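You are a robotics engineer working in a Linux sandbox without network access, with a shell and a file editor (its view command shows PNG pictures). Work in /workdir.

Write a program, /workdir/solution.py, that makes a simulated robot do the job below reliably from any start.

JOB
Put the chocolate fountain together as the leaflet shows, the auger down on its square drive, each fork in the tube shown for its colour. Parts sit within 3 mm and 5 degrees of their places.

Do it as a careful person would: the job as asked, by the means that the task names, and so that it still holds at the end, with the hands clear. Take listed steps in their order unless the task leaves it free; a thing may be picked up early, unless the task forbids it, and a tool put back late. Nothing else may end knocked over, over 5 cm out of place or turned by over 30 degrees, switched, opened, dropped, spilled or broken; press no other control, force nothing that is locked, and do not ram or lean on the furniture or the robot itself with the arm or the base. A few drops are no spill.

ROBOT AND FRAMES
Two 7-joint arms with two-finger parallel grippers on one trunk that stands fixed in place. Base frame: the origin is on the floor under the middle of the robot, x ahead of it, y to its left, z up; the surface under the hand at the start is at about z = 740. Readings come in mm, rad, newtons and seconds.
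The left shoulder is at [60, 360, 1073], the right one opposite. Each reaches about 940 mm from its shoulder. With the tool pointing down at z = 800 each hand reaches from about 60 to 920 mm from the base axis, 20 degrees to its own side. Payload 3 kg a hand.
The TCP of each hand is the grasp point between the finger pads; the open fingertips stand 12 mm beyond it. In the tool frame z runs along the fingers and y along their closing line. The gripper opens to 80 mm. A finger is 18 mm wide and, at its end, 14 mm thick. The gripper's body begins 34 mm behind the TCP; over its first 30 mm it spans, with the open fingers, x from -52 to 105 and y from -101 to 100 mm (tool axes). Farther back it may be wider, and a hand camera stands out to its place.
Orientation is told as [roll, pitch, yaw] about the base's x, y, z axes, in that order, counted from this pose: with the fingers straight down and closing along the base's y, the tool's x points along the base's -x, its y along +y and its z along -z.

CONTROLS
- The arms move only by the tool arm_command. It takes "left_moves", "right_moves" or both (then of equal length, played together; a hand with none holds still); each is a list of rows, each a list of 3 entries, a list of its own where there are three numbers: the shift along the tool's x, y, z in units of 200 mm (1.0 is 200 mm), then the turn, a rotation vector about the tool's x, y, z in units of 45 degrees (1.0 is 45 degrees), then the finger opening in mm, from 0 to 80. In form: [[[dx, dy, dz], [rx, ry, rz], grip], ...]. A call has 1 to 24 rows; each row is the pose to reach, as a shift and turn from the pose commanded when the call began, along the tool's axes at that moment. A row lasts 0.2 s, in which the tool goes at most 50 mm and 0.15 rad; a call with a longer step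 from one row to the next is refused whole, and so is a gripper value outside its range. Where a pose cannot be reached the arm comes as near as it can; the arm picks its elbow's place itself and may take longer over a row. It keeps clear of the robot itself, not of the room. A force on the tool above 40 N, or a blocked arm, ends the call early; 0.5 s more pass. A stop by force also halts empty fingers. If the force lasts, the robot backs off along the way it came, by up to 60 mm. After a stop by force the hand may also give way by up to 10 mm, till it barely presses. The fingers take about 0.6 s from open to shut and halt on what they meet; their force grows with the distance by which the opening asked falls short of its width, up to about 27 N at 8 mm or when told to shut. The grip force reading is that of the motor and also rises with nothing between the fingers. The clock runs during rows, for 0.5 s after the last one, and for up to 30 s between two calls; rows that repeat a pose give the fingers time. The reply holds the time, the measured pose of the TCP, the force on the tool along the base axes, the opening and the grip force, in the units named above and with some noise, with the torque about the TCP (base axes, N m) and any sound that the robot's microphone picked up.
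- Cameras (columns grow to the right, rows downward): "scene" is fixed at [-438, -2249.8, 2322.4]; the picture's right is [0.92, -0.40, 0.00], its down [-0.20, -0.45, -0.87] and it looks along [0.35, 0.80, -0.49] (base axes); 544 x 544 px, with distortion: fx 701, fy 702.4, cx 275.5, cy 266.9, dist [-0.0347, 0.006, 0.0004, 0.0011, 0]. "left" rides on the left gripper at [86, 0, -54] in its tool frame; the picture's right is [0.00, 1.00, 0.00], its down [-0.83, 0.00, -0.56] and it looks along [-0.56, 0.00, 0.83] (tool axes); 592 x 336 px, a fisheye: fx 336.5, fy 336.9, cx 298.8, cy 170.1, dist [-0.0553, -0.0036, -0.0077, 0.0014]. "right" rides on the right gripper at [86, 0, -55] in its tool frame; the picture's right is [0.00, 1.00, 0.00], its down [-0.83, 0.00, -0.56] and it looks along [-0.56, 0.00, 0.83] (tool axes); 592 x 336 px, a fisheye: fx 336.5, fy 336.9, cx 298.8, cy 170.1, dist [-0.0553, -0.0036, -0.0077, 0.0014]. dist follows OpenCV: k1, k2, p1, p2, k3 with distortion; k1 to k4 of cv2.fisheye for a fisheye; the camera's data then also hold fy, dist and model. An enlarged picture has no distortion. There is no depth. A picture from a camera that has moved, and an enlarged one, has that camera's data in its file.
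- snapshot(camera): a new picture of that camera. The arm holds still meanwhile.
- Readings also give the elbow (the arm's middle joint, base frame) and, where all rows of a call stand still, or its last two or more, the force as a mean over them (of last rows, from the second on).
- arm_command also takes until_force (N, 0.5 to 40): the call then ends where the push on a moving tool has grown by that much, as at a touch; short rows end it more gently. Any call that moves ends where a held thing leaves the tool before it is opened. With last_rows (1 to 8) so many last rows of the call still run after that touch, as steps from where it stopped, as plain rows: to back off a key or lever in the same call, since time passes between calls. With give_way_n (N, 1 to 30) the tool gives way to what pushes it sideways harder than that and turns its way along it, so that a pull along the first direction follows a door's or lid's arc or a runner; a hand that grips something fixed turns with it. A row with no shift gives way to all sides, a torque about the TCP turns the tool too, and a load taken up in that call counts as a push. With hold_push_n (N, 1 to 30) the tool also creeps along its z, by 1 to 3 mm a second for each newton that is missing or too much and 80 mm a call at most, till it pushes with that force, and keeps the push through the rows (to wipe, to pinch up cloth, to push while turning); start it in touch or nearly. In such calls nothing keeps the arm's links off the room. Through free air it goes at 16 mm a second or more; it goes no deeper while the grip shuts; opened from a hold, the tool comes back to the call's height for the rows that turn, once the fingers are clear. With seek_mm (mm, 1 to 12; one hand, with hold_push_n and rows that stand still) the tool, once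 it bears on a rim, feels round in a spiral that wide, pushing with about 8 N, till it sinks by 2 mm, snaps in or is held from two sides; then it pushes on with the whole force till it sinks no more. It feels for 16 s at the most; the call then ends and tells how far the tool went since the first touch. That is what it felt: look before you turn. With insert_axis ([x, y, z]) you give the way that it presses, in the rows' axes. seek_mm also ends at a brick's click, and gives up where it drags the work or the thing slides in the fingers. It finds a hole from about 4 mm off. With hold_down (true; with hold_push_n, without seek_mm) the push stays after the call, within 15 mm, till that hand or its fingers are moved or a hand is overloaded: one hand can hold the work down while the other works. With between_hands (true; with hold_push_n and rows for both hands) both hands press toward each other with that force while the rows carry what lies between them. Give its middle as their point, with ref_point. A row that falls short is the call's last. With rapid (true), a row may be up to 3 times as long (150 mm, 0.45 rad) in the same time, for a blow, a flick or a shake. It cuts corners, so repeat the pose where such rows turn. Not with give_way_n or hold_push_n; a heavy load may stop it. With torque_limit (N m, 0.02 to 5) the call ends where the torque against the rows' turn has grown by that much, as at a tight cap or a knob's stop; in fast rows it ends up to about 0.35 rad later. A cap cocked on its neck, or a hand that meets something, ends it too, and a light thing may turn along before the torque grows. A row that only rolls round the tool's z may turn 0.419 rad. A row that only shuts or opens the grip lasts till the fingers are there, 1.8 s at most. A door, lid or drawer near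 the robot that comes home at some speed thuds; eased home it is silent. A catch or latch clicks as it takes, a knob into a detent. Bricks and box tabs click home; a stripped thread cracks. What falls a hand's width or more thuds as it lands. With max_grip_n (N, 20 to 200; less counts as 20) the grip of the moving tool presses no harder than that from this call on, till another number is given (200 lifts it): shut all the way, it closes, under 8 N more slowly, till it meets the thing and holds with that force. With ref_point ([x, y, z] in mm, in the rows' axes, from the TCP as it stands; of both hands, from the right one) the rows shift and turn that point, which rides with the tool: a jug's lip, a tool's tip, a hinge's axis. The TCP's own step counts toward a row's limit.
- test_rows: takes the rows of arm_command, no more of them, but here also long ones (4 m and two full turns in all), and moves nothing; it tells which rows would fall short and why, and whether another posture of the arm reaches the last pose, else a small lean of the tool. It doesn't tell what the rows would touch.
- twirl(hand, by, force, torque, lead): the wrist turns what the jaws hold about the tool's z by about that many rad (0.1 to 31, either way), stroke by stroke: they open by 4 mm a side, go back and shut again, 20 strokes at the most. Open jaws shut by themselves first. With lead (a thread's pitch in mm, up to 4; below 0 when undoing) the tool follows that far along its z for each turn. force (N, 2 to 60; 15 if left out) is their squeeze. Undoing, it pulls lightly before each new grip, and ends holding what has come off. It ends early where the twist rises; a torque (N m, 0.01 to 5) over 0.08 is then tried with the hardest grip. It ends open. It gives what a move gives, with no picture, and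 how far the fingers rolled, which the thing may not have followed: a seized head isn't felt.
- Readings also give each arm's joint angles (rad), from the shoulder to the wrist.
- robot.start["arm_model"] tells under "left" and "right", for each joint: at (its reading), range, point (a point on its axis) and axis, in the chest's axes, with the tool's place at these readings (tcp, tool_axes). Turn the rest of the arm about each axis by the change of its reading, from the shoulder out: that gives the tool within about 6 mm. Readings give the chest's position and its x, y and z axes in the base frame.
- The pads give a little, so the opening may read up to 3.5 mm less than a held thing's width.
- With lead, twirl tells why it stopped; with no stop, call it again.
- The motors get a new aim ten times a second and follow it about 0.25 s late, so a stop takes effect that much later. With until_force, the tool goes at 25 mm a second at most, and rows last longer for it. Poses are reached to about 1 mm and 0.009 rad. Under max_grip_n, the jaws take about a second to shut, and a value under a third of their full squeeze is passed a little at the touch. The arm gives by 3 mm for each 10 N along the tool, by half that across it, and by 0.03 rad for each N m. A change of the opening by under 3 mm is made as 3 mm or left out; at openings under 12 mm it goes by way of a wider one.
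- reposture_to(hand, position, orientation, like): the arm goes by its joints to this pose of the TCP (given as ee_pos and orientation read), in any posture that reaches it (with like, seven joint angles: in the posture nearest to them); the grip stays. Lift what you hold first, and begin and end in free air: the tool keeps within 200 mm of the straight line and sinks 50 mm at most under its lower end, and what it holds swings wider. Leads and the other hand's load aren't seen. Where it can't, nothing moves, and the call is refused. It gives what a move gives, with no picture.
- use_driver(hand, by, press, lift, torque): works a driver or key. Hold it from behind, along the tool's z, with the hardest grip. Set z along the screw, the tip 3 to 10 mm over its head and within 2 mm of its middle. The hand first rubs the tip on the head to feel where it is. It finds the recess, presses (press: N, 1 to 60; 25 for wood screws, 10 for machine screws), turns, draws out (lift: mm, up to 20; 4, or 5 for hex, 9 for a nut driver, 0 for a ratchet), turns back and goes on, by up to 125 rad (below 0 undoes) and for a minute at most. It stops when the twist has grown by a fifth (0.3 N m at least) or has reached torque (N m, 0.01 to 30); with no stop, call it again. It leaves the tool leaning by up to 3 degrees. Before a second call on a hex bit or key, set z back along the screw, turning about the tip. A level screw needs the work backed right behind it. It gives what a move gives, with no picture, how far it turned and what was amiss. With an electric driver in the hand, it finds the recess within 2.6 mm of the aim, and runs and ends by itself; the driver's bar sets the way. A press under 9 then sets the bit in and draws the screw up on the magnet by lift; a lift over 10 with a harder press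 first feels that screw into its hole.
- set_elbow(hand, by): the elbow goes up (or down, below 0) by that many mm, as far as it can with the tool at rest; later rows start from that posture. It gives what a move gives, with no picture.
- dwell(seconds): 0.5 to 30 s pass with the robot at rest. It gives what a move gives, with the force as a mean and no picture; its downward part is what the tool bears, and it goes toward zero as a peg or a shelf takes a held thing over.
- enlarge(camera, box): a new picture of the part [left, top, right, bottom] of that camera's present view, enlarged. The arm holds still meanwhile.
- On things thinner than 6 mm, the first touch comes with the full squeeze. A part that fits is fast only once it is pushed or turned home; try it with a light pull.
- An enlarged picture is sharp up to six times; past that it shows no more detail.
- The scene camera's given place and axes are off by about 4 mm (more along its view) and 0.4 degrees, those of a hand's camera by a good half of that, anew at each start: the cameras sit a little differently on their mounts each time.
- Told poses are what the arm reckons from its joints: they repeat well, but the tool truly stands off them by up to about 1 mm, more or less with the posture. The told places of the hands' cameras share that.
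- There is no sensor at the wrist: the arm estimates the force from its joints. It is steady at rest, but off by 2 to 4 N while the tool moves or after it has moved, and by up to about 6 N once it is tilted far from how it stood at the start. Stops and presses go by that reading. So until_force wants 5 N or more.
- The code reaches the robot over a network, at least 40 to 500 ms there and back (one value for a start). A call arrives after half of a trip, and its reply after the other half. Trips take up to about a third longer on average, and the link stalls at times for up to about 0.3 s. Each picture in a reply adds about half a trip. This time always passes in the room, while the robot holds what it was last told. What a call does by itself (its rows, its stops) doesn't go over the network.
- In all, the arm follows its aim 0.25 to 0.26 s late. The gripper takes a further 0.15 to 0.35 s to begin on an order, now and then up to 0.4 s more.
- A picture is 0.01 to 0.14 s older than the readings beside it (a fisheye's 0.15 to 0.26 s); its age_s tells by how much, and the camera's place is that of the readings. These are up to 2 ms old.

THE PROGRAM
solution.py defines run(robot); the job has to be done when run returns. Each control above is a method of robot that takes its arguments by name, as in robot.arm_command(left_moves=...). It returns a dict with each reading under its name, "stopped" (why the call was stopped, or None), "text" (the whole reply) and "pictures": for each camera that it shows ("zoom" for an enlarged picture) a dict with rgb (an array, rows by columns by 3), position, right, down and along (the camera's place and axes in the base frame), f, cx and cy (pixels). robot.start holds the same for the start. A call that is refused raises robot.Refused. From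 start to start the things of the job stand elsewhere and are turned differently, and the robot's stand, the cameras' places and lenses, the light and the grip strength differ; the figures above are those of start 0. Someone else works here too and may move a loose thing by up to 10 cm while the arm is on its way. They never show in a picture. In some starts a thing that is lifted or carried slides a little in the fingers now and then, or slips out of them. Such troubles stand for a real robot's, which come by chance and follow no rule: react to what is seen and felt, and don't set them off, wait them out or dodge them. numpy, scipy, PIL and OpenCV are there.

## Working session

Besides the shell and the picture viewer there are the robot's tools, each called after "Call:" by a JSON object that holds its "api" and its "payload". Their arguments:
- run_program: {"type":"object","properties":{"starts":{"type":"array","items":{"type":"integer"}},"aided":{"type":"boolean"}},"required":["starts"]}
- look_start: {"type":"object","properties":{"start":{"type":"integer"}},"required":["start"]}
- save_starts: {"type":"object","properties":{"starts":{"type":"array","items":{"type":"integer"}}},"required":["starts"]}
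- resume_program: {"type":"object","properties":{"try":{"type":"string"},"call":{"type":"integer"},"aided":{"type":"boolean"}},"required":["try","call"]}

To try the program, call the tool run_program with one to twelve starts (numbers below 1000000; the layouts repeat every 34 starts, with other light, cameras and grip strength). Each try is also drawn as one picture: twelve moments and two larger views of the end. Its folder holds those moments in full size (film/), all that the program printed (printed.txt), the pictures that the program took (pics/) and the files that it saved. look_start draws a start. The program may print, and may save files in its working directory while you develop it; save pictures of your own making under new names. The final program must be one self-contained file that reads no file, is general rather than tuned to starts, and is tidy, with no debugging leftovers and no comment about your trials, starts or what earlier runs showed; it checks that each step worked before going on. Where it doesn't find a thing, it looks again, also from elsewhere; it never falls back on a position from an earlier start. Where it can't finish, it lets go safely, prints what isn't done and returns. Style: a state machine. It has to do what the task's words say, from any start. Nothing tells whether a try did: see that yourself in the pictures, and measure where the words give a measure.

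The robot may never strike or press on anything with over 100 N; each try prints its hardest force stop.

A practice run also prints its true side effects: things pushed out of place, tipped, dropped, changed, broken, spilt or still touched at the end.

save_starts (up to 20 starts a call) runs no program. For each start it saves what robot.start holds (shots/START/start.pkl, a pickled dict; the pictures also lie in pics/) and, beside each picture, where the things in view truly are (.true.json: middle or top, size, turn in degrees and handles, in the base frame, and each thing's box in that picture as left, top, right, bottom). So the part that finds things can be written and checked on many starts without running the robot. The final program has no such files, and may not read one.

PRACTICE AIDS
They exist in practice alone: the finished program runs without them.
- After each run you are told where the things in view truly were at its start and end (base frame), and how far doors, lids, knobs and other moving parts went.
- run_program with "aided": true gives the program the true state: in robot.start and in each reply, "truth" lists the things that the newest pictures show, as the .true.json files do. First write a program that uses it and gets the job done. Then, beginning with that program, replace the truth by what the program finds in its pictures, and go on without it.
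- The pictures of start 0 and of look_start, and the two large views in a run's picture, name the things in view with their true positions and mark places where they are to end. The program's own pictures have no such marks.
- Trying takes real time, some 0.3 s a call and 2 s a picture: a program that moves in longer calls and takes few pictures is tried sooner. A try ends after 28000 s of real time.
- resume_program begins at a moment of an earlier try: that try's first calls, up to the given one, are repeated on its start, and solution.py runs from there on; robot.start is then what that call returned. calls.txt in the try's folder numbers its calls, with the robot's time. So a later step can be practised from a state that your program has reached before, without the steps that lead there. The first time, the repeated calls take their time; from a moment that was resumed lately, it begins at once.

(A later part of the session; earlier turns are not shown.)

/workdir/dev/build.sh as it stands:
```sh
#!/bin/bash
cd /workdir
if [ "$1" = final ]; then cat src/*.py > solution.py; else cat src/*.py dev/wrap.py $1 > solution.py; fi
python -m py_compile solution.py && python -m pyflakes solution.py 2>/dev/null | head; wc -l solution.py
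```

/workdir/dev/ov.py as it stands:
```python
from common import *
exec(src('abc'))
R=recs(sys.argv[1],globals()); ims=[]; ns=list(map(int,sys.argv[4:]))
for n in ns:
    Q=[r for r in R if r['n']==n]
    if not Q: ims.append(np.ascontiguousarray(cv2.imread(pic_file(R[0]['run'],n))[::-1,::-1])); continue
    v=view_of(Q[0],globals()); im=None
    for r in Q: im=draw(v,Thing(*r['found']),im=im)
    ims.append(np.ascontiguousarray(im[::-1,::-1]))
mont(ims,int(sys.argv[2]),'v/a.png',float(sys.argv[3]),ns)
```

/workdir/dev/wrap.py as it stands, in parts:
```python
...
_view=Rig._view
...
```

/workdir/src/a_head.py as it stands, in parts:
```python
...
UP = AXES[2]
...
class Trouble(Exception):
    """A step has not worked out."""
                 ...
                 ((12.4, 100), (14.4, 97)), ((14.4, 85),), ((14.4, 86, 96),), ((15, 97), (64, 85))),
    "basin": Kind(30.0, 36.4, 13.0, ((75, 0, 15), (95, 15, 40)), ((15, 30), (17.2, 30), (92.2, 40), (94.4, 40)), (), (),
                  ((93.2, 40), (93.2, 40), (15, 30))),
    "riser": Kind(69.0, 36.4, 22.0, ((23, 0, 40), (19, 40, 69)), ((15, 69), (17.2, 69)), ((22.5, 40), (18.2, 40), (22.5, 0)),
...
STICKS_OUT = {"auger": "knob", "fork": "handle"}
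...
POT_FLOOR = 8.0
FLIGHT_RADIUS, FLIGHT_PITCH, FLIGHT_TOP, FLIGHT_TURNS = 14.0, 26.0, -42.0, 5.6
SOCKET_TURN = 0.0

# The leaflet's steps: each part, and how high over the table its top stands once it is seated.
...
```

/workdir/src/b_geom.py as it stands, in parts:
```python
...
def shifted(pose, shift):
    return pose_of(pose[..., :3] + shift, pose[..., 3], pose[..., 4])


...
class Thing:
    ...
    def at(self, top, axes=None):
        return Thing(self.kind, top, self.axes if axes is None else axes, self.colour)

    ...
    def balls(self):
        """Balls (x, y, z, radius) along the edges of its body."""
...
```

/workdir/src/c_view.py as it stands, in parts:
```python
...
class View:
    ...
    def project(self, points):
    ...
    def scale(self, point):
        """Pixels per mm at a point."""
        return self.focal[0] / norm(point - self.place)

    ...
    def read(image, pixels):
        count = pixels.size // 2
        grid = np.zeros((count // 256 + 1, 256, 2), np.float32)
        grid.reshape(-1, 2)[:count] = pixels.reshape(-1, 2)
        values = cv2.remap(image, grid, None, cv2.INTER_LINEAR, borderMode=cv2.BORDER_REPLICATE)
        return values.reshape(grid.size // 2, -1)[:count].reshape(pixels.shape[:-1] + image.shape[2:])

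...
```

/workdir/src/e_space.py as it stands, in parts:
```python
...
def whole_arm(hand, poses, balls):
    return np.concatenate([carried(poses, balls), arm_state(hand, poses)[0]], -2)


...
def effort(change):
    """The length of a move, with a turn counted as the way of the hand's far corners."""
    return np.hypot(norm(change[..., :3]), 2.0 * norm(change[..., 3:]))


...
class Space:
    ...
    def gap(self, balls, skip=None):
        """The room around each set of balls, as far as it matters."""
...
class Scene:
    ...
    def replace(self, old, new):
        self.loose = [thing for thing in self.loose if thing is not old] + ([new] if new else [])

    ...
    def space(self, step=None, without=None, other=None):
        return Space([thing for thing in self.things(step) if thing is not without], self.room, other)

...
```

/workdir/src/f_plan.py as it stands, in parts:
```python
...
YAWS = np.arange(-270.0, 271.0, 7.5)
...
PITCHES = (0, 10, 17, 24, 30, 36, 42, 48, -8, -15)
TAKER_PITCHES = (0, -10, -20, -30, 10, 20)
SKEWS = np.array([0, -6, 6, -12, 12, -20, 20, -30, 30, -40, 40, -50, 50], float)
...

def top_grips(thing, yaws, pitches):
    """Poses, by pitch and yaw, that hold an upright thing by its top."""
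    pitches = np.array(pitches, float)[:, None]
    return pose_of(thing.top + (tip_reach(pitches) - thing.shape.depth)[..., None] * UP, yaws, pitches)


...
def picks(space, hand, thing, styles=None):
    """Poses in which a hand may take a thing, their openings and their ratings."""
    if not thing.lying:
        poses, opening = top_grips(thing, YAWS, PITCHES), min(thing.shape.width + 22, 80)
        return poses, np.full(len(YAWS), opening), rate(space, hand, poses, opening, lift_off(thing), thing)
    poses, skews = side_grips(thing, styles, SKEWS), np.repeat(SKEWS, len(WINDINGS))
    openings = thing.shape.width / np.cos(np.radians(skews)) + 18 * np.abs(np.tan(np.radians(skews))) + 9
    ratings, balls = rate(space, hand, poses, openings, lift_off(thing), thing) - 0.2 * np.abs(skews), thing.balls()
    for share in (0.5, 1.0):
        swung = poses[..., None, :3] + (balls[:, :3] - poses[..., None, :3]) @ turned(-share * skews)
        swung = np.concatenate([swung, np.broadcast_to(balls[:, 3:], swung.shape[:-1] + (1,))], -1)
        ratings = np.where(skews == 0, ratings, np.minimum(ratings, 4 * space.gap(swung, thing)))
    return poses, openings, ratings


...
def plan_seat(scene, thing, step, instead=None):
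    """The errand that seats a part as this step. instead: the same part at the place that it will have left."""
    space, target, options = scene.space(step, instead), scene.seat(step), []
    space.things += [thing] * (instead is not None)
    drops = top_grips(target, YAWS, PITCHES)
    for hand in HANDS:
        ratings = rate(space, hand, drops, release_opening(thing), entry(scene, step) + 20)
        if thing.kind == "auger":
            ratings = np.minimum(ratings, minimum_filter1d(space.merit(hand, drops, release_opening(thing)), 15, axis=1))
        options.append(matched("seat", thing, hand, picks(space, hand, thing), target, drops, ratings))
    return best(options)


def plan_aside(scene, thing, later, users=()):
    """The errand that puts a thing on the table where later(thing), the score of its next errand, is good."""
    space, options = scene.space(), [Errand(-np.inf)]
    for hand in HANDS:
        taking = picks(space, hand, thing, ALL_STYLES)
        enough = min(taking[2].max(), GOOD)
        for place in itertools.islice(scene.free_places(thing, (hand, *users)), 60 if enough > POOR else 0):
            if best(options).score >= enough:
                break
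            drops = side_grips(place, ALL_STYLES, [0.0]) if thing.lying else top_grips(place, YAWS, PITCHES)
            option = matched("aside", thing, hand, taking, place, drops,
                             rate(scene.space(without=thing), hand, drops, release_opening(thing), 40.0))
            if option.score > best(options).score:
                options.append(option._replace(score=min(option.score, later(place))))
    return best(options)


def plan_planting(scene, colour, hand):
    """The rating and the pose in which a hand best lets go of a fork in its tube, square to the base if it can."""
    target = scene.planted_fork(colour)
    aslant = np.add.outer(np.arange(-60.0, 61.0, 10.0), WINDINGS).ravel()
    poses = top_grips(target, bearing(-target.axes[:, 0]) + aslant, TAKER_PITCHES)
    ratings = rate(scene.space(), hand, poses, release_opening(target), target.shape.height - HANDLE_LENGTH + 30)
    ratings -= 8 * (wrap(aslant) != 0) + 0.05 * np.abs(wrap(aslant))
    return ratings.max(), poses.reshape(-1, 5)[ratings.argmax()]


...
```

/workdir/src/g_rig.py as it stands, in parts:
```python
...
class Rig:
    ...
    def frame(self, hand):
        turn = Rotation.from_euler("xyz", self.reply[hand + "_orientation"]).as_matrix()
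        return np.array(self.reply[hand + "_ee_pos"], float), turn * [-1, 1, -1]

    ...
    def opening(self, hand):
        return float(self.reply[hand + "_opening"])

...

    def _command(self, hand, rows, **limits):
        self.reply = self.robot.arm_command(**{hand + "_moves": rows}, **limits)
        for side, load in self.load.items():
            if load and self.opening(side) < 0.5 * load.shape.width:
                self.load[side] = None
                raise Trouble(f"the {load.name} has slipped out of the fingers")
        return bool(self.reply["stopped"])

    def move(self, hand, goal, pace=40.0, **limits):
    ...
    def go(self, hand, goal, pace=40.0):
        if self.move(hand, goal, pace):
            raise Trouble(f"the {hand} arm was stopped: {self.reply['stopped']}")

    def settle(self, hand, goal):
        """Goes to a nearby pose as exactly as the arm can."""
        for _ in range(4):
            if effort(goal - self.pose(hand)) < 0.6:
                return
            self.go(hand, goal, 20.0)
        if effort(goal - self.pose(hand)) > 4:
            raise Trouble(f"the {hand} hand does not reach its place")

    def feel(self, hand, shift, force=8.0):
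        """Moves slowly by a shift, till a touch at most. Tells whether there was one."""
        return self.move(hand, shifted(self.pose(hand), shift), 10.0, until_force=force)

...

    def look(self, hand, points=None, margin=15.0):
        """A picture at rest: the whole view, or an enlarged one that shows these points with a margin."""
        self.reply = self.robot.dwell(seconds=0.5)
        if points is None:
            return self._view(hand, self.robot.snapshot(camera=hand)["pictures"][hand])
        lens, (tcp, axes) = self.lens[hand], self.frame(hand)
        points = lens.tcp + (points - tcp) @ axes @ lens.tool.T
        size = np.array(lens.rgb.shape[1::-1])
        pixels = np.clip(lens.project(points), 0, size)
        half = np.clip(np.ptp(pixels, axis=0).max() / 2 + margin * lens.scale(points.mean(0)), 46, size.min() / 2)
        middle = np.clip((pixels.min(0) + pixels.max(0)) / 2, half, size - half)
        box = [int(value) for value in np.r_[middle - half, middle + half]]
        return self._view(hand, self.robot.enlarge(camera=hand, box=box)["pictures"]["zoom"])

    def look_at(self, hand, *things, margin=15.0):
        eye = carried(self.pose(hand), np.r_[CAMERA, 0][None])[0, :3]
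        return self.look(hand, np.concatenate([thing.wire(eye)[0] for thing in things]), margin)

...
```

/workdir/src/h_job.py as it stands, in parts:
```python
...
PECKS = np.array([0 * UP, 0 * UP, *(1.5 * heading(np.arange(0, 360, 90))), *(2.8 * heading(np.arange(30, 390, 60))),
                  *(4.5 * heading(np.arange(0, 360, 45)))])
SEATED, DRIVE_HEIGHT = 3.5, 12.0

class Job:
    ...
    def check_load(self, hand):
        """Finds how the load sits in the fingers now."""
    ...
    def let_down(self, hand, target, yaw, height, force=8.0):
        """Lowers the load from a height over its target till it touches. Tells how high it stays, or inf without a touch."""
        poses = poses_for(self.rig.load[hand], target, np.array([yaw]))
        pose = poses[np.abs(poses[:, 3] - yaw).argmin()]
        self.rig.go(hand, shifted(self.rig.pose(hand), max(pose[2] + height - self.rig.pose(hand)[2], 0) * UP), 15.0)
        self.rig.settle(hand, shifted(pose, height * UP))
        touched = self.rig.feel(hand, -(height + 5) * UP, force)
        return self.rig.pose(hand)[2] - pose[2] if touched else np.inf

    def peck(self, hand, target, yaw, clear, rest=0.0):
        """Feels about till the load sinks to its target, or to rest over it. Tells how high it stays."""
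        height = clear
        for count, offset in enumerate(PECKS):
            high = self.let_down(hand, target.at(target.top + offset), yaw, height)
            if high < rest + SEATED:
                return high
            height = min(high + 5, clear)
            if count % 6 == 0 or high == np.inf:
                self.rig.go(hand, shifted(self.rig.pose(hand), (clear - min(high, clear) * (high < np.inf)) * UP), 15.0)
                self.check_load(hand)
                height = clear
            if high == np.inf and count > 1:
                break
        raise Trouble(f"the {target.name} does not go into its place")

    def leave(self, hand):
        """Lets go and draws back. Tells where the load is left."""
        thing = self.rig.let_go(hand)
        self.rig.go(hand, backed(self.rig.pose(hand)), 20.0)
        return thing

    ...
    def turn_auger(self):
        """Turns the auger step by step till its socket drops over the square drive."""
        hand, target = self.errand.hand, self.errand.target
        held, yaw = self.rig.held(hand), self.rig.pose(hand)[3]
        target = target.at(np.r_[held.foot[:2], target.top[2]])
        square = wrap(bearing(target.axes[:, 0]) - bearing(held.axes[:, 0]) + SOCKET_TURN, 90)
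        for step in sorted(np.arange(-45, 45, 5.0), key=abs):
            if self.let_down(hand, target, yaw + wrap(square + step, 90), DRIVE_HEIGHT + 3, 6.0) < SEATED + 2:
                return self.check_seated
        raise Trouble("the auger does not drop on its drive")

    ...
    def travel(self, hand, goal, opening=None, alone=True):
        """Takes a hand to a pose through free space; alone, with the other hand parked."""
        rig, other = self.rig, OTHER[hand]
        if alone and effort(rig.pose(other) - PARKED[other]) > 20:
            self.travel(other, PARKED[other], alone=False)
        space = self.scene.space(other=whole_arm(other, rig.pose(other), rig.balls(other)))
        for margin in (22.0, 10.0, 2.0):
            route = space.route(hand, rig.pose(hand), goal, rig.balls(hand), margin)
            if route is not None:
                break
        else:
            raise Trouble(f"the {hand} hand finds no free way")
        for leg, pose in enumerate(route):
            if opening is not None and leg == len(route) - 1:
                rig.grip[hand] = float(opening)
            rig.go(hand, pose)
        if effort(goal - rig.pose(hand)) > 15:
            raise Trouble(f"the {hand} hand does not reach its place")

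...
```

View /workdir/v/a.png

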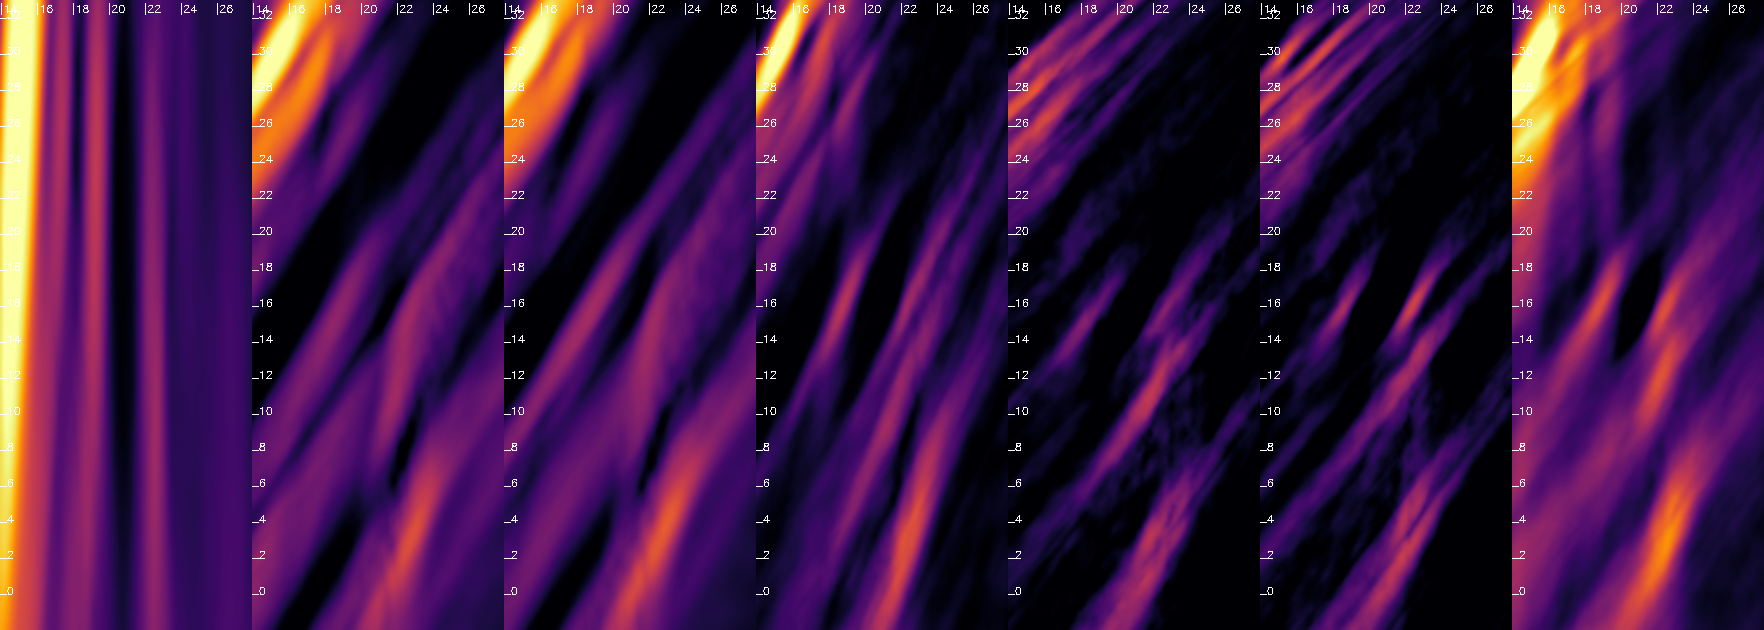

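```bash
cd /workdir; cat > dev/ed.py <<'EOF'
def sub(name,*pairs):
    import glob
    p=glob.glob(f'/workdir/src/{name}*.py')[0] if len(name)==1 else name; s=open(p).read()
    for a,b in zip(pairs[::2],pairs[1::2]):
        assert s.count(a)==1,(p,s.count(a),a[:80])
        s=s.replace(a,b)
    open(p,'w').write(s)
def block(name,start,end,new):
    import glob
    p=glob.glob(f'/workdir/src/{name}*.py')[0]; s=open(p).read()
    assert s.count(start)==1,(start,s.count(start)); a=s.index(start); b=s.index(end,a+1) if end else len(s)
    open(p,'w').write(s[:a]+new+s[b:])
EOF
cd dev; python - <<'EOF'
from ed import *
sub('a','((15, 30), (17.2, 30), (92.2, 40), (94.4, 40)), (), (),\n                  ((93.2','((15, 30), (17.2, 30), (92.2, 40), (94.4, 40)),\n                  ((18.7, 16), (22.5, 16), (22.5, 3)), (), ((93.2',
 '14.0, 26.0, -42.0, 5.6\nSOCKET_TURN = 0.0\n','13.8, 27.0, -35.8, 5.6\n')
sub('h',' + SOCKET_TURN','','SEATED, DRIVE_HEIGHT = 3.5, 12.0','SEATED, DRIVE_HEIGHT = 6.0, 12.0','< SEATED + 2:','< SEATED:','-(height + 5) * UP','-(height + 8) * UP',
'''        for leg, pose in enumerate(route):
            if opening is not None and leg == len(route) - 1:
                rig.grip[hand] = float(opening)
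            rig.go(hand, pose)
''','''        for leg, end in enumerate(route):
            if opening is not None and leg == len(route) - 1:
                rig.grip[hand] = float(opening)
            start = rig.pose(hand)
            for pose in np.linspace(start, end, 2 + int(effort(end - start) / 330))[1:]:
                rig.go(hand, pose)
                if space.gap(whole_arm(hand, pose, rig.balls(hand))) > 15:
                    rig.raise_elbow(hand)
''')
block('h','    def peck','    def leave','''    def peck(self, hand, target, yaw, clear, rest=0.0):
        """Feels about till the load sinks to its target, or to rest over it. Tells how high it stays."""
        height = clear
        for count, offset in enumerate(PECKS):
            high = self.let_down(hand, target.at(target.top + offset), yaw, height)
            if -SEATED < high < rest + SEATED:
                return high
            if high < 0 and count > 0:
                break
            height = min(high + 5, clear)
            if count % 6 == 0:
                self.rig.go(hand, shifted(self.rig.pose(hand), (clear - high) * UP), 15.0)
                self.check_load(hand)
                height = clear
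        raise Trouble(f"the {target.name} does not go into its place")

''')
sub('h','''        touched = self.rig.feel(hand, -(height + 8) * UP, force)
        return self.rig.pose(hand)[2] - pose[2] if touched else np.inf''','''        self.rig.feel(hand, -(height + SEATED + 2) * UP, force)
        return self.rig.pose(hand)[2] - pose[2]''','Tells how high it stays, or inf without a touch.','Tells how high it stays.')
sub('g','''    def _command(self, hand, rows, **limits):
        self.reply = self.robot.arm_command(**{hand + "_moves": rows}, **limits)
        for side, load in self.load.items():
            if load and self.opening(side) < 0.5 * load.shape.width:
                self.load[side] = None
                raise Trouble(f"the {load.name} has slipped out of the fingers")
        return bool(self.reply["stopped"])
''','''    def _note(self, reply):
        self.reply = reply
        for hand, load in self.load.items():
            if load and self.opening(hand) < 0.5 * load.shape.width:
                self.load[hand] = None
                raise Trouble(f"the {load.name} has slipped out of the fingers")

    def _command(self, hand, rows, **limits):
        self._note(self.robot.arm_command(**{hand + "_moves": rows}, **limits))
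        return bool(self.reply["stopped"])
''','''    def settle(self''','''    def raise_elbow(self, hand):
        """Undoes the roll of the upper arm, which builds up as the tool turns and swings the elbow aside."""
        for _ in range(2):
            joints = np.array(self.reply[hand + "_joint angles"], float)
            if abs(joints[2]) > 0.16:
                joints[[0, 2]] += 1.25 * joints[2] * np.array([np.cos(joints[1]), -1])
                self._note(self.robot.reposture_to(hand=hand, position=self.reply[hand + "_ee_pos"],
                                                   orientation=self.reply[hand + "_orientation"], like=joints.tolist()))

    def settle(self''')
block('g','    def look(self','    def look_at','''    def look(self, hand, points=None, margin=15.0):
        """A picture at rest: an enlarged one that shows these points with a margin, or else the whole view."""
        self._note(self.robot.dwell(seconds=0.5))
        if points is not None:
            lens, (tcp, axes) = self.lens[hand], self.frame(hand)
            points = lens.tcp + (points - tcp) @ axes @ lens.tool.T
            size = np.array(lens.rgb.shape[1::-1])
            pixels = np.clip(lens.project(points), 0, size)
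            half = np.ptp(pixels, axis=0).max() / 2
            if half < 0.6 * size.min():
                half = np.clip(half + margin * lens.scale(points.mean(0)), 46, size.min() / 2)
                middle = np.clip((pixels.min(0) + pixels.max(0)) / 2, half, size - half)
                box = [int(value) for value in np.r_[middle - half, middle + half]]
                return self._view(hand, self.robot.enlarge(camera=hand, box=box)["pictures"]["zoom"])
        return self._view(hand, self.robot.snapshot(camera=hand)["pictures"][hand])

''')
sub('f','TAKER_PITCHES = (0, -10, -20, -30, 10, 20)','SLIM_PITCHES = (0, -10, -20, -30, 10)','aslant, TAKER_PITCHES)','aslant, SLIM_PITCHES)',
'''def top_grips(thing, yaws, pitches):
    """Poses, by pitch and yaw, that hold an upright thing by its top."""
    pitches = np.array(pitches, float)[:, None]''','''def top_grips(thing, yaws=YAWS, pitches=None):
    """Poses, by pitch and yaw, that hold an upright thing by its top."""
    pitches = np.array(pitches or (SLIM_PITCHES if thing.kind in STICKS_OUT else PITCHES), float)[:, None]''',
'top_grips(thing, YAWS, PITCHES)','top_grips(thing)','top_grips(target, YAWS, PITCHES)','top_grips(target)','top_grips(place, YAWS, PITCHES)','top_grips(place)','aslant, SLIM_PITCHES)','aslant)')
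EOF
cd ..; dev/build.sh
```

```text
1626 solution.py
```

Call:
{"api": "run_program", "payload": {"starts": [0,10], "aided": true}}

```text
start 0: the program ran to its end; ended at 736 s after 447 calls; force stops 0; side effects: none; picture: runs/021_start0/film.png
truly, at the start (base frame, mm): fountain base middle [632.0, -37.0, 797.0], turned 172.0 degrees; fountain basin middle [543.0, 193.0, 760.0], turned -7.0 degrees; riser tube middle [874.0, -337.0, 774.0], turned 44.0 degrees; large tier middle [425.0, 450.0, 758.0], turned -69.0 degrees; riser tube middle [807.0, -140.0, 774.0], turned 0.0 degrees; medium tier middle [860.0, 437.0, 757.0], turned 52.0 degrees; riser tube middle [510.0, -300.0, 774.0], turned -83.0 degrees; small tier middle [793.0, 207.0, 756.0], turned -91.0 degrees; fountain crown middle [723.0, 114.0, 756.0], turned 174.0 degrees; auger middle [718.0, 300.0, 850.0], turned -118.0 degrees; dipping fork middle [667.0, -263.0, 760.0], turned -79.0 degrees; dipping fork middle [652.0, -192.0, 760.0], turned -79.0 degrees; dipping fork middle [674.0, -298.0, 760.0], turned -79.0 degrees; dipping fork middle [659.0, -228.0, 760.0], turned -79.0 degrees; fork rest middle [651.0, -248.0, 749.0], turned -79.0 degrees; door slab middle [581.0, -495.0, 774.0], turned -90.0 degrees
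truly, at the end (base frame, mm): fountain base middle [632.0, -37.0, 797.0], turned 172.0 degrees; fountain basin middle [665.0, -43.0, 845.0], turned -14.0 degrees; riser tube middle [773.0, -205.0, 763.0], turned -4.0 degrees; large tier middle [664.0, -43.0, 879.0], turned -115.0 degrees; riser tube middle [664.0, -43.0, 876.0], turned -90.0 degrees; medium tier middle [664.0, -44.0, 936.0], turned -99.0 degrees; riser tube middle [665.0, -44.0, 932.0], turned -62.0 degrees; small tier middle [793.0, 207.0, 756.0], turned -91.0 degrees; fountain crown middle [723.0, 114.0, 756.0], turned 174.0 degrees; auger middle [718.0, 300.0, 850.0], turned -118.0 degrees; dipping fork middle [660.0, -264.0, 760.0], turned -78.0 degrees; dipping fork middle [652.0, -192.0, 760.0], turned -79.0 degrees; dipping fork middle [674.0, -298.0, 760.0], turned -79.0 degrees; dipping fork middle [659.0, -228.0, 760.0], turned -79.0 degrees; fork rest middle [651.0, -248.0, 749.0], turned -79.0 degrees; leaflet middle [981.0, 45.0, 873.0], turned -91.0 degrees
END progress 5 troubles {5: 7} calls 447 cpu 87 t 735.3

start 10: the program ran to its end; ended at 870 s after 504 calls; force stops 0; side effects: none; picture: runs/021_start10/film.png
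truly, at the start (base frame, mm): fountain base middle [549.0, -13.0, 797.0], turned -169.0 degrees; fountain basin middle [484.0, 238.0, 760.0], turned -176.0 degrees; riser tube middle [828.0, -325.0, 774.0], turned -161.0 degrees; large tier middle [508.0, 455.0, 758.0], turned -143.0 degrees; riser tube middle [524.0, -236.0, 774.0], turned 146.0 degrees; medium tier middle [701.0, 444.0, 757.0], turned 142.0 degrees; riser tube middle [659.0, -374.0, 774.0], turned -137.0 degrees; small tier middle [723.0, 210.0, 756.0], turned -34.0 degrees; fountain crown middle [767.0, -77.0, 756.0], turned -116.0 degrees; auger middle [732.0, 316.0, 850.0], turned -105.0 degrees; dipping fork middle [667.0, -245.0, 760.0], turned -103.0 degrees; dipping fork middle [683.0, -175.0, 760.0], turned -103.0 degrees; dipping fork middle [659.0, -280.0, 760.0], turned -103.0 degrees; dipping fork middle [675.0, -210.0, 760.0], turned -103.0 degrees; fork rest middle [659.0, -225.0, 749.0], turned -103.0 degrees; narrow pot middle [732.0, 316.0, 777.0], turned -105.0 degrees
truly, at the end (base frame, mm): fountain base middle [549.0, -13.0, 797.0], turned -169.0 degrees; fountain basin middle [581.0, -7.0, 845.0], turned 172.0 degrees; riser tube middle [828.0, -325.0, 774.0], turned -161.0 degrees; large tier middle [581.0, -7.0, 879.0], turned 158.0 degrees; riser tube middle [581.0, -7.0, 876.0], turned 176.0 degrees; medium tier middle [581.0, -8.0, 936.0], turned 119.0 degrees; riser tube middle [581.0, -8.0, 932.0], turned 172.0 degrees; small tier middle [723.0, 210.0, 756.0], turned -34.0 degrees; fountain crown middle [309.0, -140.0, 756.0], turned 35.0 degrees; auger middle [732.0, 316.0, 850.0], turned -105.0 degrees; dipping fork middle [667.0, -245.0, 760.0], turned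 -103.0 degrees; dipping fork middle [683.0, -175.0, 760.0], turned -103.0 degrees; dipping fork middle [659.0, -280.0, 760.0], turned -103.0 degrees; dipping fork middle [675.0, -210.0, 760.0], turned -103.0 degrees; fork rest middle [659.0, -225.0, 749.0], turned -103.0 degrees; leaflet middle [927.0, 44.0, 873.0], turned -92.0 degrees
END progress 5 troubles {5: 7} calls 504 cpu 106 t 869.5
```

```bash
cd /workdir; for d in $(ls -d runs/* | tail -2); do echo == $d; cut -c1-200 $d/log.txt | grep -v 'fit#.* base ' | head -120; done
```

```text
== runs/021_start0
[0 t0] survey
    (array([665. , -42.5]), 171) basin[544 192] large[424 450] crown[725 114] riser[ 510 -299] riser[ 808 -140] riser[ 874 -335] small[794 206] medium[860 438] red[ 598 -277] yellow[ 584 -205] green[ 
[24 t31] read_leaflet
forks, from the base's +y to its -y: blue, green, yellow, red
[28 t45] calibrate
   mounts {'left': [-0.56, -0.54, 0.5, 0.01, -0.04, -0.04], 'right': [0.08, -0.72, -5.12, -0.01, -0.01, -0.02]} [664.  -42.1 840. ] 171.8770283911189 left 588.0 far 1078.799999999992
[71 t125] sight_tower
[76 t135] take seat basin left 22 pick[543.5 191.5 769.  -22.5   0. ] drop[664.  -42.1 854.  -30.    0. ]
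   fit#81 basin 0.64 d[-1.   1.3  0.2] up[0. 0.] ERR[-0.5 -0.2  0.2] tilt0
[88 t153] seat
   fit#93 basin 0.69 d[-0.2  0.   0.4] up[-0.5  0.3] ERR[-0.1  0.7  0.4] tilt0
   down#96 high 0.5 foot-off [ 0.6 -0.1] yaw -30 F[0.0, -0.4, 0.5]
[96 t166] check_seated
   fit#100 basin 0.66 d[ 0.5 -0.5  0.1] up[0. 0.] ERR[-0.8 -0.2  0.1] tilt0
[100 t171] sight_tower
   fit#110 spigot 0.71 d[ 0.9 -0.4  0.2] up[0. 0.] ERR[-0.3 -0.2  0.2] tilt0
[110 t189] take seat riser right 22 pick[ 807.5 -140.   799.   120.     0. ] drop[663.8 -42.7 900.   30.    0. ]
   fit#117 riser 0.68 d[ 0.1 -0.3  0.2] up[0. 0.] ERR[ 0.6 -0.3  0.7] tilt0
[122 t208] seat
   fit#128 riser 0.74 d[ 0.2 -0.5 -0.3] up[-0.3 -0.6] ERR[ 0.  -0.3  0. ] tilt0
   down#132 high -0.2 foot-off [0.4 0.3] yaw 30 F[-0.2, -2.7, -0.8]
[132 t225] check_seated
   fit#136 riser 0.56 d[-1.4 -0.6  1.6] up[0. 0.] ERR[-1.7 -0.7  1.1] tilt0
[136 t229] sight_tower
   fit#146 spigot 0.53 d[-0.7  0.4  0.1] up[0. 0.] ERR[-1.   0.3 -0.4] tilt0
[146 t247] take seat large tier left 19 pick[423.5 449.5 778.4  15.   10. ] drop[664.7 -43.2 899.4 -30.   10. ]
   fit#153 large tier 0.64 d[0.6 0.5 0. ] up[0. 0.] 2nd 0.55 ERR[-0.9 -0.   0. ] tilt0
[158 t267] seat
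   fit#167 large tier 0.66 d[-0.5  0.7  0.2] up[ 0.3 -0.1] ERR[-0.2 -0.1  0.5] tilt0
   down#172 high 0.4 foot-off [-0.  0.] yaw -30 F[-1.1, 0.8, 0.6]
[172 t289] check_seated
   fit#176 large tier 0.50 d[-0.  -0.1  0.9] up[0. 0.] ERR[-0.   0.2  0.9] tilt0
[176 t293] sight_tower
   fit#185 spigot 0.74 d[ 0.2 -0.3  0.2] up[0. 0.] ERR[ 0.1  0.  -0.3] tilt0
[185 t309] take seat riser right 22 pick[ 510.5 -299.   799.     7.5    0. ] drop[664.  -42.7 956.   30.    0. ]
   fit#189 riser 0.67 d[-1.2 -0.4  0.2] up[0. 0.] ERR[-0.7  0.6  0.7] tilt0
[196 t325] seat
   fit#201 riser 0.75 d[ 0.2  0.3 -0.2] up[-0.3 -0.4] ERR[-0.4  0.4 -0.2] tilt0
   down#205 high -0.1 foot-off [ 0.7 -0.2] yaw 30 F[-0.3, -0.9, 0.7]
[205 t339] check_seated
   fit#209 riser 0.60 d[-0.7 -1.1  1.6] up[0. 0.] ERR[-1.6 -1.1  1.1] tilt0
[209 t343] sight_tower
   fit#217 spigot 0.51 d[-0.1 -0.1  0.1] up[0. 0.] ERR[-0.9 -0.1 -0.4] tilt0
[217 t357] take seat medium tier left 18 pick[860.  437.5 776.4 120.   10. ] drop[664.1 -43.  955.4 -30.   10. ]
   fit#225 medium tier 0.65 d[-1.   0.4  0.2] up[0. 0.] 2nd 0.60 ERR[-1.   0.9  0.2] tilt0
[230 t380] seat
   fit#242 medium tier 0.66 d[-1.6  0.1  0.3] up[ 0.2 -0.1] ERR[-0.7  0.7  0.9] tilt0
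   down#245 high 0.6 foot-off [ 0.4 -0.8] yaw -30 F[-0.1, -1.3, -0.5]
[245 t407] check_seated
   fit#249 medium tier 0.52 d[-0.3 -0.7  0.8] up[0. 0.] ERR[-0.2  0.2  0.8] tilt0
[249 t411] sight_tower
   fit#257 spigot 0.70 d[ 0.4 -0.1  0.1] up[0. 0.] ERR[-0.5  0.8 -0.4] tilt0
[257 t426] take seat riser right 18 pick[ 873.5 -335.   800.4  180.    10. ] drop[ 664.1  -43.1 1013.4   30.    10. ]
   fit#265 riser 0.69 d[ 0.3 -1.4  0.1] up[0. 0.] ERR[-0.2  0.6  0.6] tilt0
[269 t448] seat
   STOP 270 stopped in row 8 (right hand): the held thing left the tool; the commanded pose is now the measured one
   SOUND 270 ['heard: thud']
seat: the riser has slipped out of the fingers
[270 t451] recover
[274 t456] survey
    (array([663.5, -42.5]), 171) crown[720 114] small[792 206] red[ 592 -284] yellow[ 582 -205] green[ 605 -315] blue[ 591 -245] auger[719 300]
choose: the riser is not in sight
[300 t494] recover
[304 t507] survey
    (array([663.5, -41. ]), 173) crown[724 114] small[792 206] red[ 590 -281] yellow[ 582 -207] green[ 604 -313] blue[ 589 -243] auger[716 300]
choose: the riser is not in sight
[328 t540] recover
[332 t554] survey
    (array([666.5, -42.5]), 172) crown[719 114] small[792 206] red[ 591 -281] yellow[ 583 -210] green[ 604 -314] blue[ 591 -245] auger[718 301]
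choose: the riser is not in sight
[358 t588] recover
[362 t601] survey
    (array([666.5, -42.5]), 171) crown[724 112] small[792 206] red[ 591 -280] yellow[ 583 -207] green[ 604 -313] blue[ 590 -242] auger[718 301]
choose: the riser is not in sight
[388 t636] recover
[392 t650] survey
    (array([663.5, -44. ]), 170) crown[720 114] small[792 206] red[ 593 -284] yellow[ 584 -206] green[ 605 -314] blue[ 591 -245] auger[719 301]
choose: the riser is not in sight
[419 t687] recover
[423 t701] survey
    (array([663.5, -41. ]), 174) crown[720 115] small[792 206] red[ 590 -280] yellow[ 582 -207] green[ 604 -313] blue[ 590 -243] auger[718 301]
choose: the riser is not in sight
[447 t735] give_up
not done: riser, small, auger, crown, red fork, yellow fork, green fork, blue fork
== runs/021_start10
[0 t0] survey
    (array([579.5,  -9.5]), -167) basin[484 235] large[506 452] crown[764 -80] riser[ 521 -239] riser[ 824 -326] riser[ 656 -377] small[722 206] medium[700 440] red[ 595 -233] yellow[ 612 -161] green[
[24 t34] read_leaflet
forks, from the base's +y to its -y: blue, green, yellow, red
[28 t48] calibrate
   mounts {'left': [3.52, 0.96, -1.84, 0.08, -0.14, 0.01], 'right': [1.64, 2.3, -4.03, 0.03, -0.06, 0.07]} [581.3  -6.8 840. ] -168.8057732021383 left 584.0 far 1017.1999999999955
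[69 t130] take aside crown left 20 pick[ 764.   -80.   773.1 -210.    17. ] drop[ 310.  -140.   773.1  -60.    17. ]
   go#74 left [ 750.1  -72.   925.7 -210.    17. ] off 1.2 swivel -22 slack 27 q[0.28, 0.92, 0.43, 1.19, -0.46, 0.82, -2.9]
   fit#79 crown 0.69 d[ 2.2  4.2 -0.1] up[0. 0.] ERR[-0.8  1.2  0.4] tilt0
[86 t163] put_aside
   fit#93 crown 0.69 d[-0.2  1.   1.2] up[-0.   0.5] ERR[0.8 0.3 0.7] tilt0
   down#100 high 0.6 foot-off [-0.2  0.5] yaw -60 F[-0.7, 0.8, 0.6]
[102 t188] sight_tower
[113 t209] take seat basin right 22 pick[483.5 235.  769.   52.5   0. ] drop[581.3  -6.8 854.   37.5   0. ]
   fit#119 basin 0.67 d[ 1.9  1.3 -0.2] up[0. 0.] ERR[ 1.4 -1.7 -0.2] tilt0
[124 t228] seat
   fit#129 basin 0.65 d[ 0.2 -0.2  0.4] up[-0.3 -0.1] ERR[ 1.  -1.9  0.5] tilt0
   down#136 high 0.2 foot-off [0.6 0. ] yaw 38 F[-0.5, 1.0, 0.8]
[136 t246] check_seated
   fit#140 basin 0.66 d[ 0.7 -0.3 -0.3] up[0. 0.] ERR[ 1.1 -1.5 -0.3] tilt0
[140 t250] sight_tower
   fit#143 spigot 0.66 d[ 0.3 -0.5  0.1] up[0. 0.] ERR[ 0.8 -1.7  0.1] tilt0
[143 t255] take seat riser right 21 pick[ 521.  -239.   800.4    7.5   10. ] drop[581.4  -8.2 901.4  37.5  10. ]
   fit#151 riser 0.60 d[ 2.8  1.8 -0. ] up[0. 0.] ERR[-0.2 -1.2  0.5] tilt0
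[158 t278] seat
   fit#164 riser 0.75 d[-0.2 -0.9  0.8] up[-0.6 -0.3] ERR[ 0.5 -1.5  0.8] tilt0
   down#169 high 1.0 foot-off [ 0.8 -0. ] yaw 38 F[-0.8, 1.2, 3.1]
[169 t295] check_seated
   fit#173 riser 0.57 d[-0.4 -0.7  3. ] up[0. 0.] ERR[-0.6 -2.4  2.5] tilt0
[173 t299] sight_tower
   fit#183 spigot 0.57 d[0.6 1.5 0.1] up[0. 0.] ERR[ 0.4 -0.3 -0.4] tilt0
[183 t318] take seat large tier left 21 pick[506.  452.5 777.   15.    0. ] drop[581.8  -8.7 898.  -37.5   0. ]
   fit#190 large tier 0.68 d[2.4 3.6 0.1] up[0. 0.] 2nd 0.57 ERR[0.4 1.1 0.1] tilt0
[197 t341] seat
   fit#204 large tier 0.66 d[-0.7  0.1 -0.3] up[ 0.3 -0.3] ERR[0.9 0.9 0.8] tilt0
   down#208 high 0.3 foot-off [ 0.4 -0.4] yaw -38 F[-0.6, -0.7, -0.5]
[208 t361] check_seated
   fit#212 large tier 0.51 d[-1.1  0.6  1. ] up[0. 0.] ERR[0.4 0.4 1. ] tilt0
[212 t365] sight_tower
   fit#221 spigot 0.55 d[-0.4 -1.8  0.1] up[0. 0.] ERR[ 1.  -2.1 -0.4] tilt0
[221 t382] take seat riser right 17 pick[ 656.  -377.   801.1   90.    17. ] drop[582.4  -7.3 958.1  37.5  17. ]
   fit#226 riser 0.57 d[ 3.   1.4 -0. ] up[0. 0.] ERR[-0.  -1.6  0.5] tilt0
[232 t400] seat
   fit#240 riser 0.70 d[-0.5 -0.9  1. ] up[-0.3 -0.3] ERR[ 0.2 -1.9  0.9] tilt0
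   down#244 high 1.5 foot-off [0.  0.1] yaw 38 F[-0.4, 0.0, 3.4]
[244 t418] check_seated
the riser is not seen in its place
   fit#248 riser 0.64 d[-1.   0.5  3.4] up[0. 0.] ERR[ 0.  -1.6  2.9] tilt0
[248 t423] sight_tower
   fit#256 spigot 0.57 d[-0.4  2.2  0.1] up[0. 0.] ERR[ 0.6  0.1 -0.4] tilt0
[256 t438] take seat medium tier left 21 pick[699.5 440.5 775.  -15.    0. ] drop[582.   -9.1 954.  -37.5   0. ]
   fit#263 medium tier 0.70 d[2.3 4.3 0.2] up[0. 0.] 2nd 0.65 ERR[0.8 0.8 0.2] tilt0
[270 t461] seat
   fit#279 medium tier 0.66 d[-0.4  0.4  1.1] up[ 0.2 -0.2] ERR[0.2 0.6 1.2] tilt0
   down#286 high 1.0 foot-off [-0.3 -0.9] yaw -38 F[-0.1, -0.7, 1.3]
[286 t486] check_seated
the medium tier is not seen in its place
   fit#290 medium tier 0.41 d[ 2.3 -4.1  5.6] up[0. 0.] ERR[ 2.9 -3.   5.6] tilt0
[290 t490] sight_tower
   fit#298 spigot 0.56 d[-0.8 -2.4  0.1] up[0. 0.] ERR[-0.1 -1.3 -0.4] tilt0
[298 t504] take seat riser right 23 pick[ 824. -326.  799.    0.    0.] drop[ 581.6   -6.9 1012.    37.5    0. ]
take: the right hand finds no free way
[298 t504] recover
[302 t512] survey
    (array([581., -11.]), -170) crown[ 310 -143] riser[ 826 -328] small[722 208] red[ 596 -234] yellow[ 614 -162] green[ 588 -268] blue[ 605 -196] auger[731 313]
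[330 t552] sight_tower
   fit#333 spigot 0.62 d[-0.   1.6  0.1] up[0. 0.] ERR[-0.  -1.4 -0.4] tilt0
[333 t566] take seat riser right 23 pick[ 825.5 -327.5  799.     0.     0. ] drop[ 581.   -11.  1012.    37.5    0. ]
take: the right hand finds no free way
[333 t566] recover
[337 t573] survey
    (array([581.,  -8.]), -168) crown[ 305 -142] riser[ 826 -328] small[722 210] red[ 596 -230] yellow[ 614 -160] green[ 588 -267] blue[ 605 -196] auger[731 314]
[364 t613] sight_tower
   fit#368 spigot 0.57 d[-0.1 -1.6  0.1] up[0. 0.] ERR[-0.1 -1.6 -0.4] tilt0
[368 t630] take seat riser right 23 pick[ 825.5 -327.5  799.     0.     0. ] drop[ 581.    -8.  1012.    37.5    0. ]
take: the right hand finds no free way
[368 t630] recover
[372 t636] survey
    (array([581. ,  -6.5]), -168) crown[ 308 -143] riser[ 826 -328] small[724 208] red[ 596 -232] yellow[ 613 -162] green[ 588 -267] blue[ 605 -196] auger[731 314]
[398 t673] sight_tower
   fit#401 spigot 0.60 d[-0.  -2.9  0.1] up[0. 0.] ERR[-0.  -1.4 -0.4] tilt0
[401 t687] take seat riser right 23 pick[ 825.5 -327.5  799.     0.     0. ] drop[ 581.    -6.5 1012.    37.5    0. ]
take: the right hand finds no free way
[401 t687] recover
[405 t694] survey
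    (array([581.,  -8.]), -168) crown[ 310 -143] riser[ 826 -328] small[724 208] red[ 597 -231] yellow[ 614 -161] green[ 589 -266] blue[ 605 -196] auger[732 314]
[431 t732] sight_tower
   fit#434 spigot 0.59 d[-0.2 -1.6  0.1] up[0. 0.] ERR[-0.2 -1.6 -0.4] tilt0
[434 t746] take seat riser right 23 pick[ 825.5 -327.5  799.     0.     0. ] drop[ 581.    -8.  1012.    37.5    0. ]
take: the right hand finds no free way
[434 t746] recover
[438 t753] survey
    (array([581., -11.]), -170) crown[ 310 -143] riser[ 826 -329] small[722 208] red[ 596 -234] yellow[ 613 -162] green[ 587 -268] blue[ 605 -196] auger[731 313]
[466 t794] sight_tower
   fit#469 spigot 0.57 d[-0.1  1.6  0.1] up[0. 0.] ERR[-0.1 -1.4 -0.4] tilt0
[469 t807] take seat riser right 23 pick[ 825.5 -329.   799.     0.     0. ] drop[ 581.   -11.  1012.    37.5    0. ]
take: the right hand finds no free way
[469 t807] recover
[473 t814] survey
    (array([581.,  -8.]), -168) crown[ 305 -142] riser[ 824 -328] small[722 210] red[ 595 -231] yellow[ 613 -162] green[ 587 -267] blue[ 604 -196] auger[731 314]
[500 t855] sight_tower
   fit#504 spigot 0.58 d[ 0.1 -1.3  0.1] up[0. 0.] ERR[ 0.1 -1.3 -0.4] tilt0
[504 t870] take seat riser right 23 pick[ 824.  -327.5  799.     0.     0. ] drop[ 581.    -8.  1012.    37.5    0. ]
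take: the right hand finds no free way
[504 t870] give_up
not done: riser, small, auger, crown, red fork, yellow fork, green fork, blue fork
```

```bash
cd /workdir; python dev/ov.py 021_start10 3 1.0 173 183 221 290 298 212
```

```text
(no output)
```

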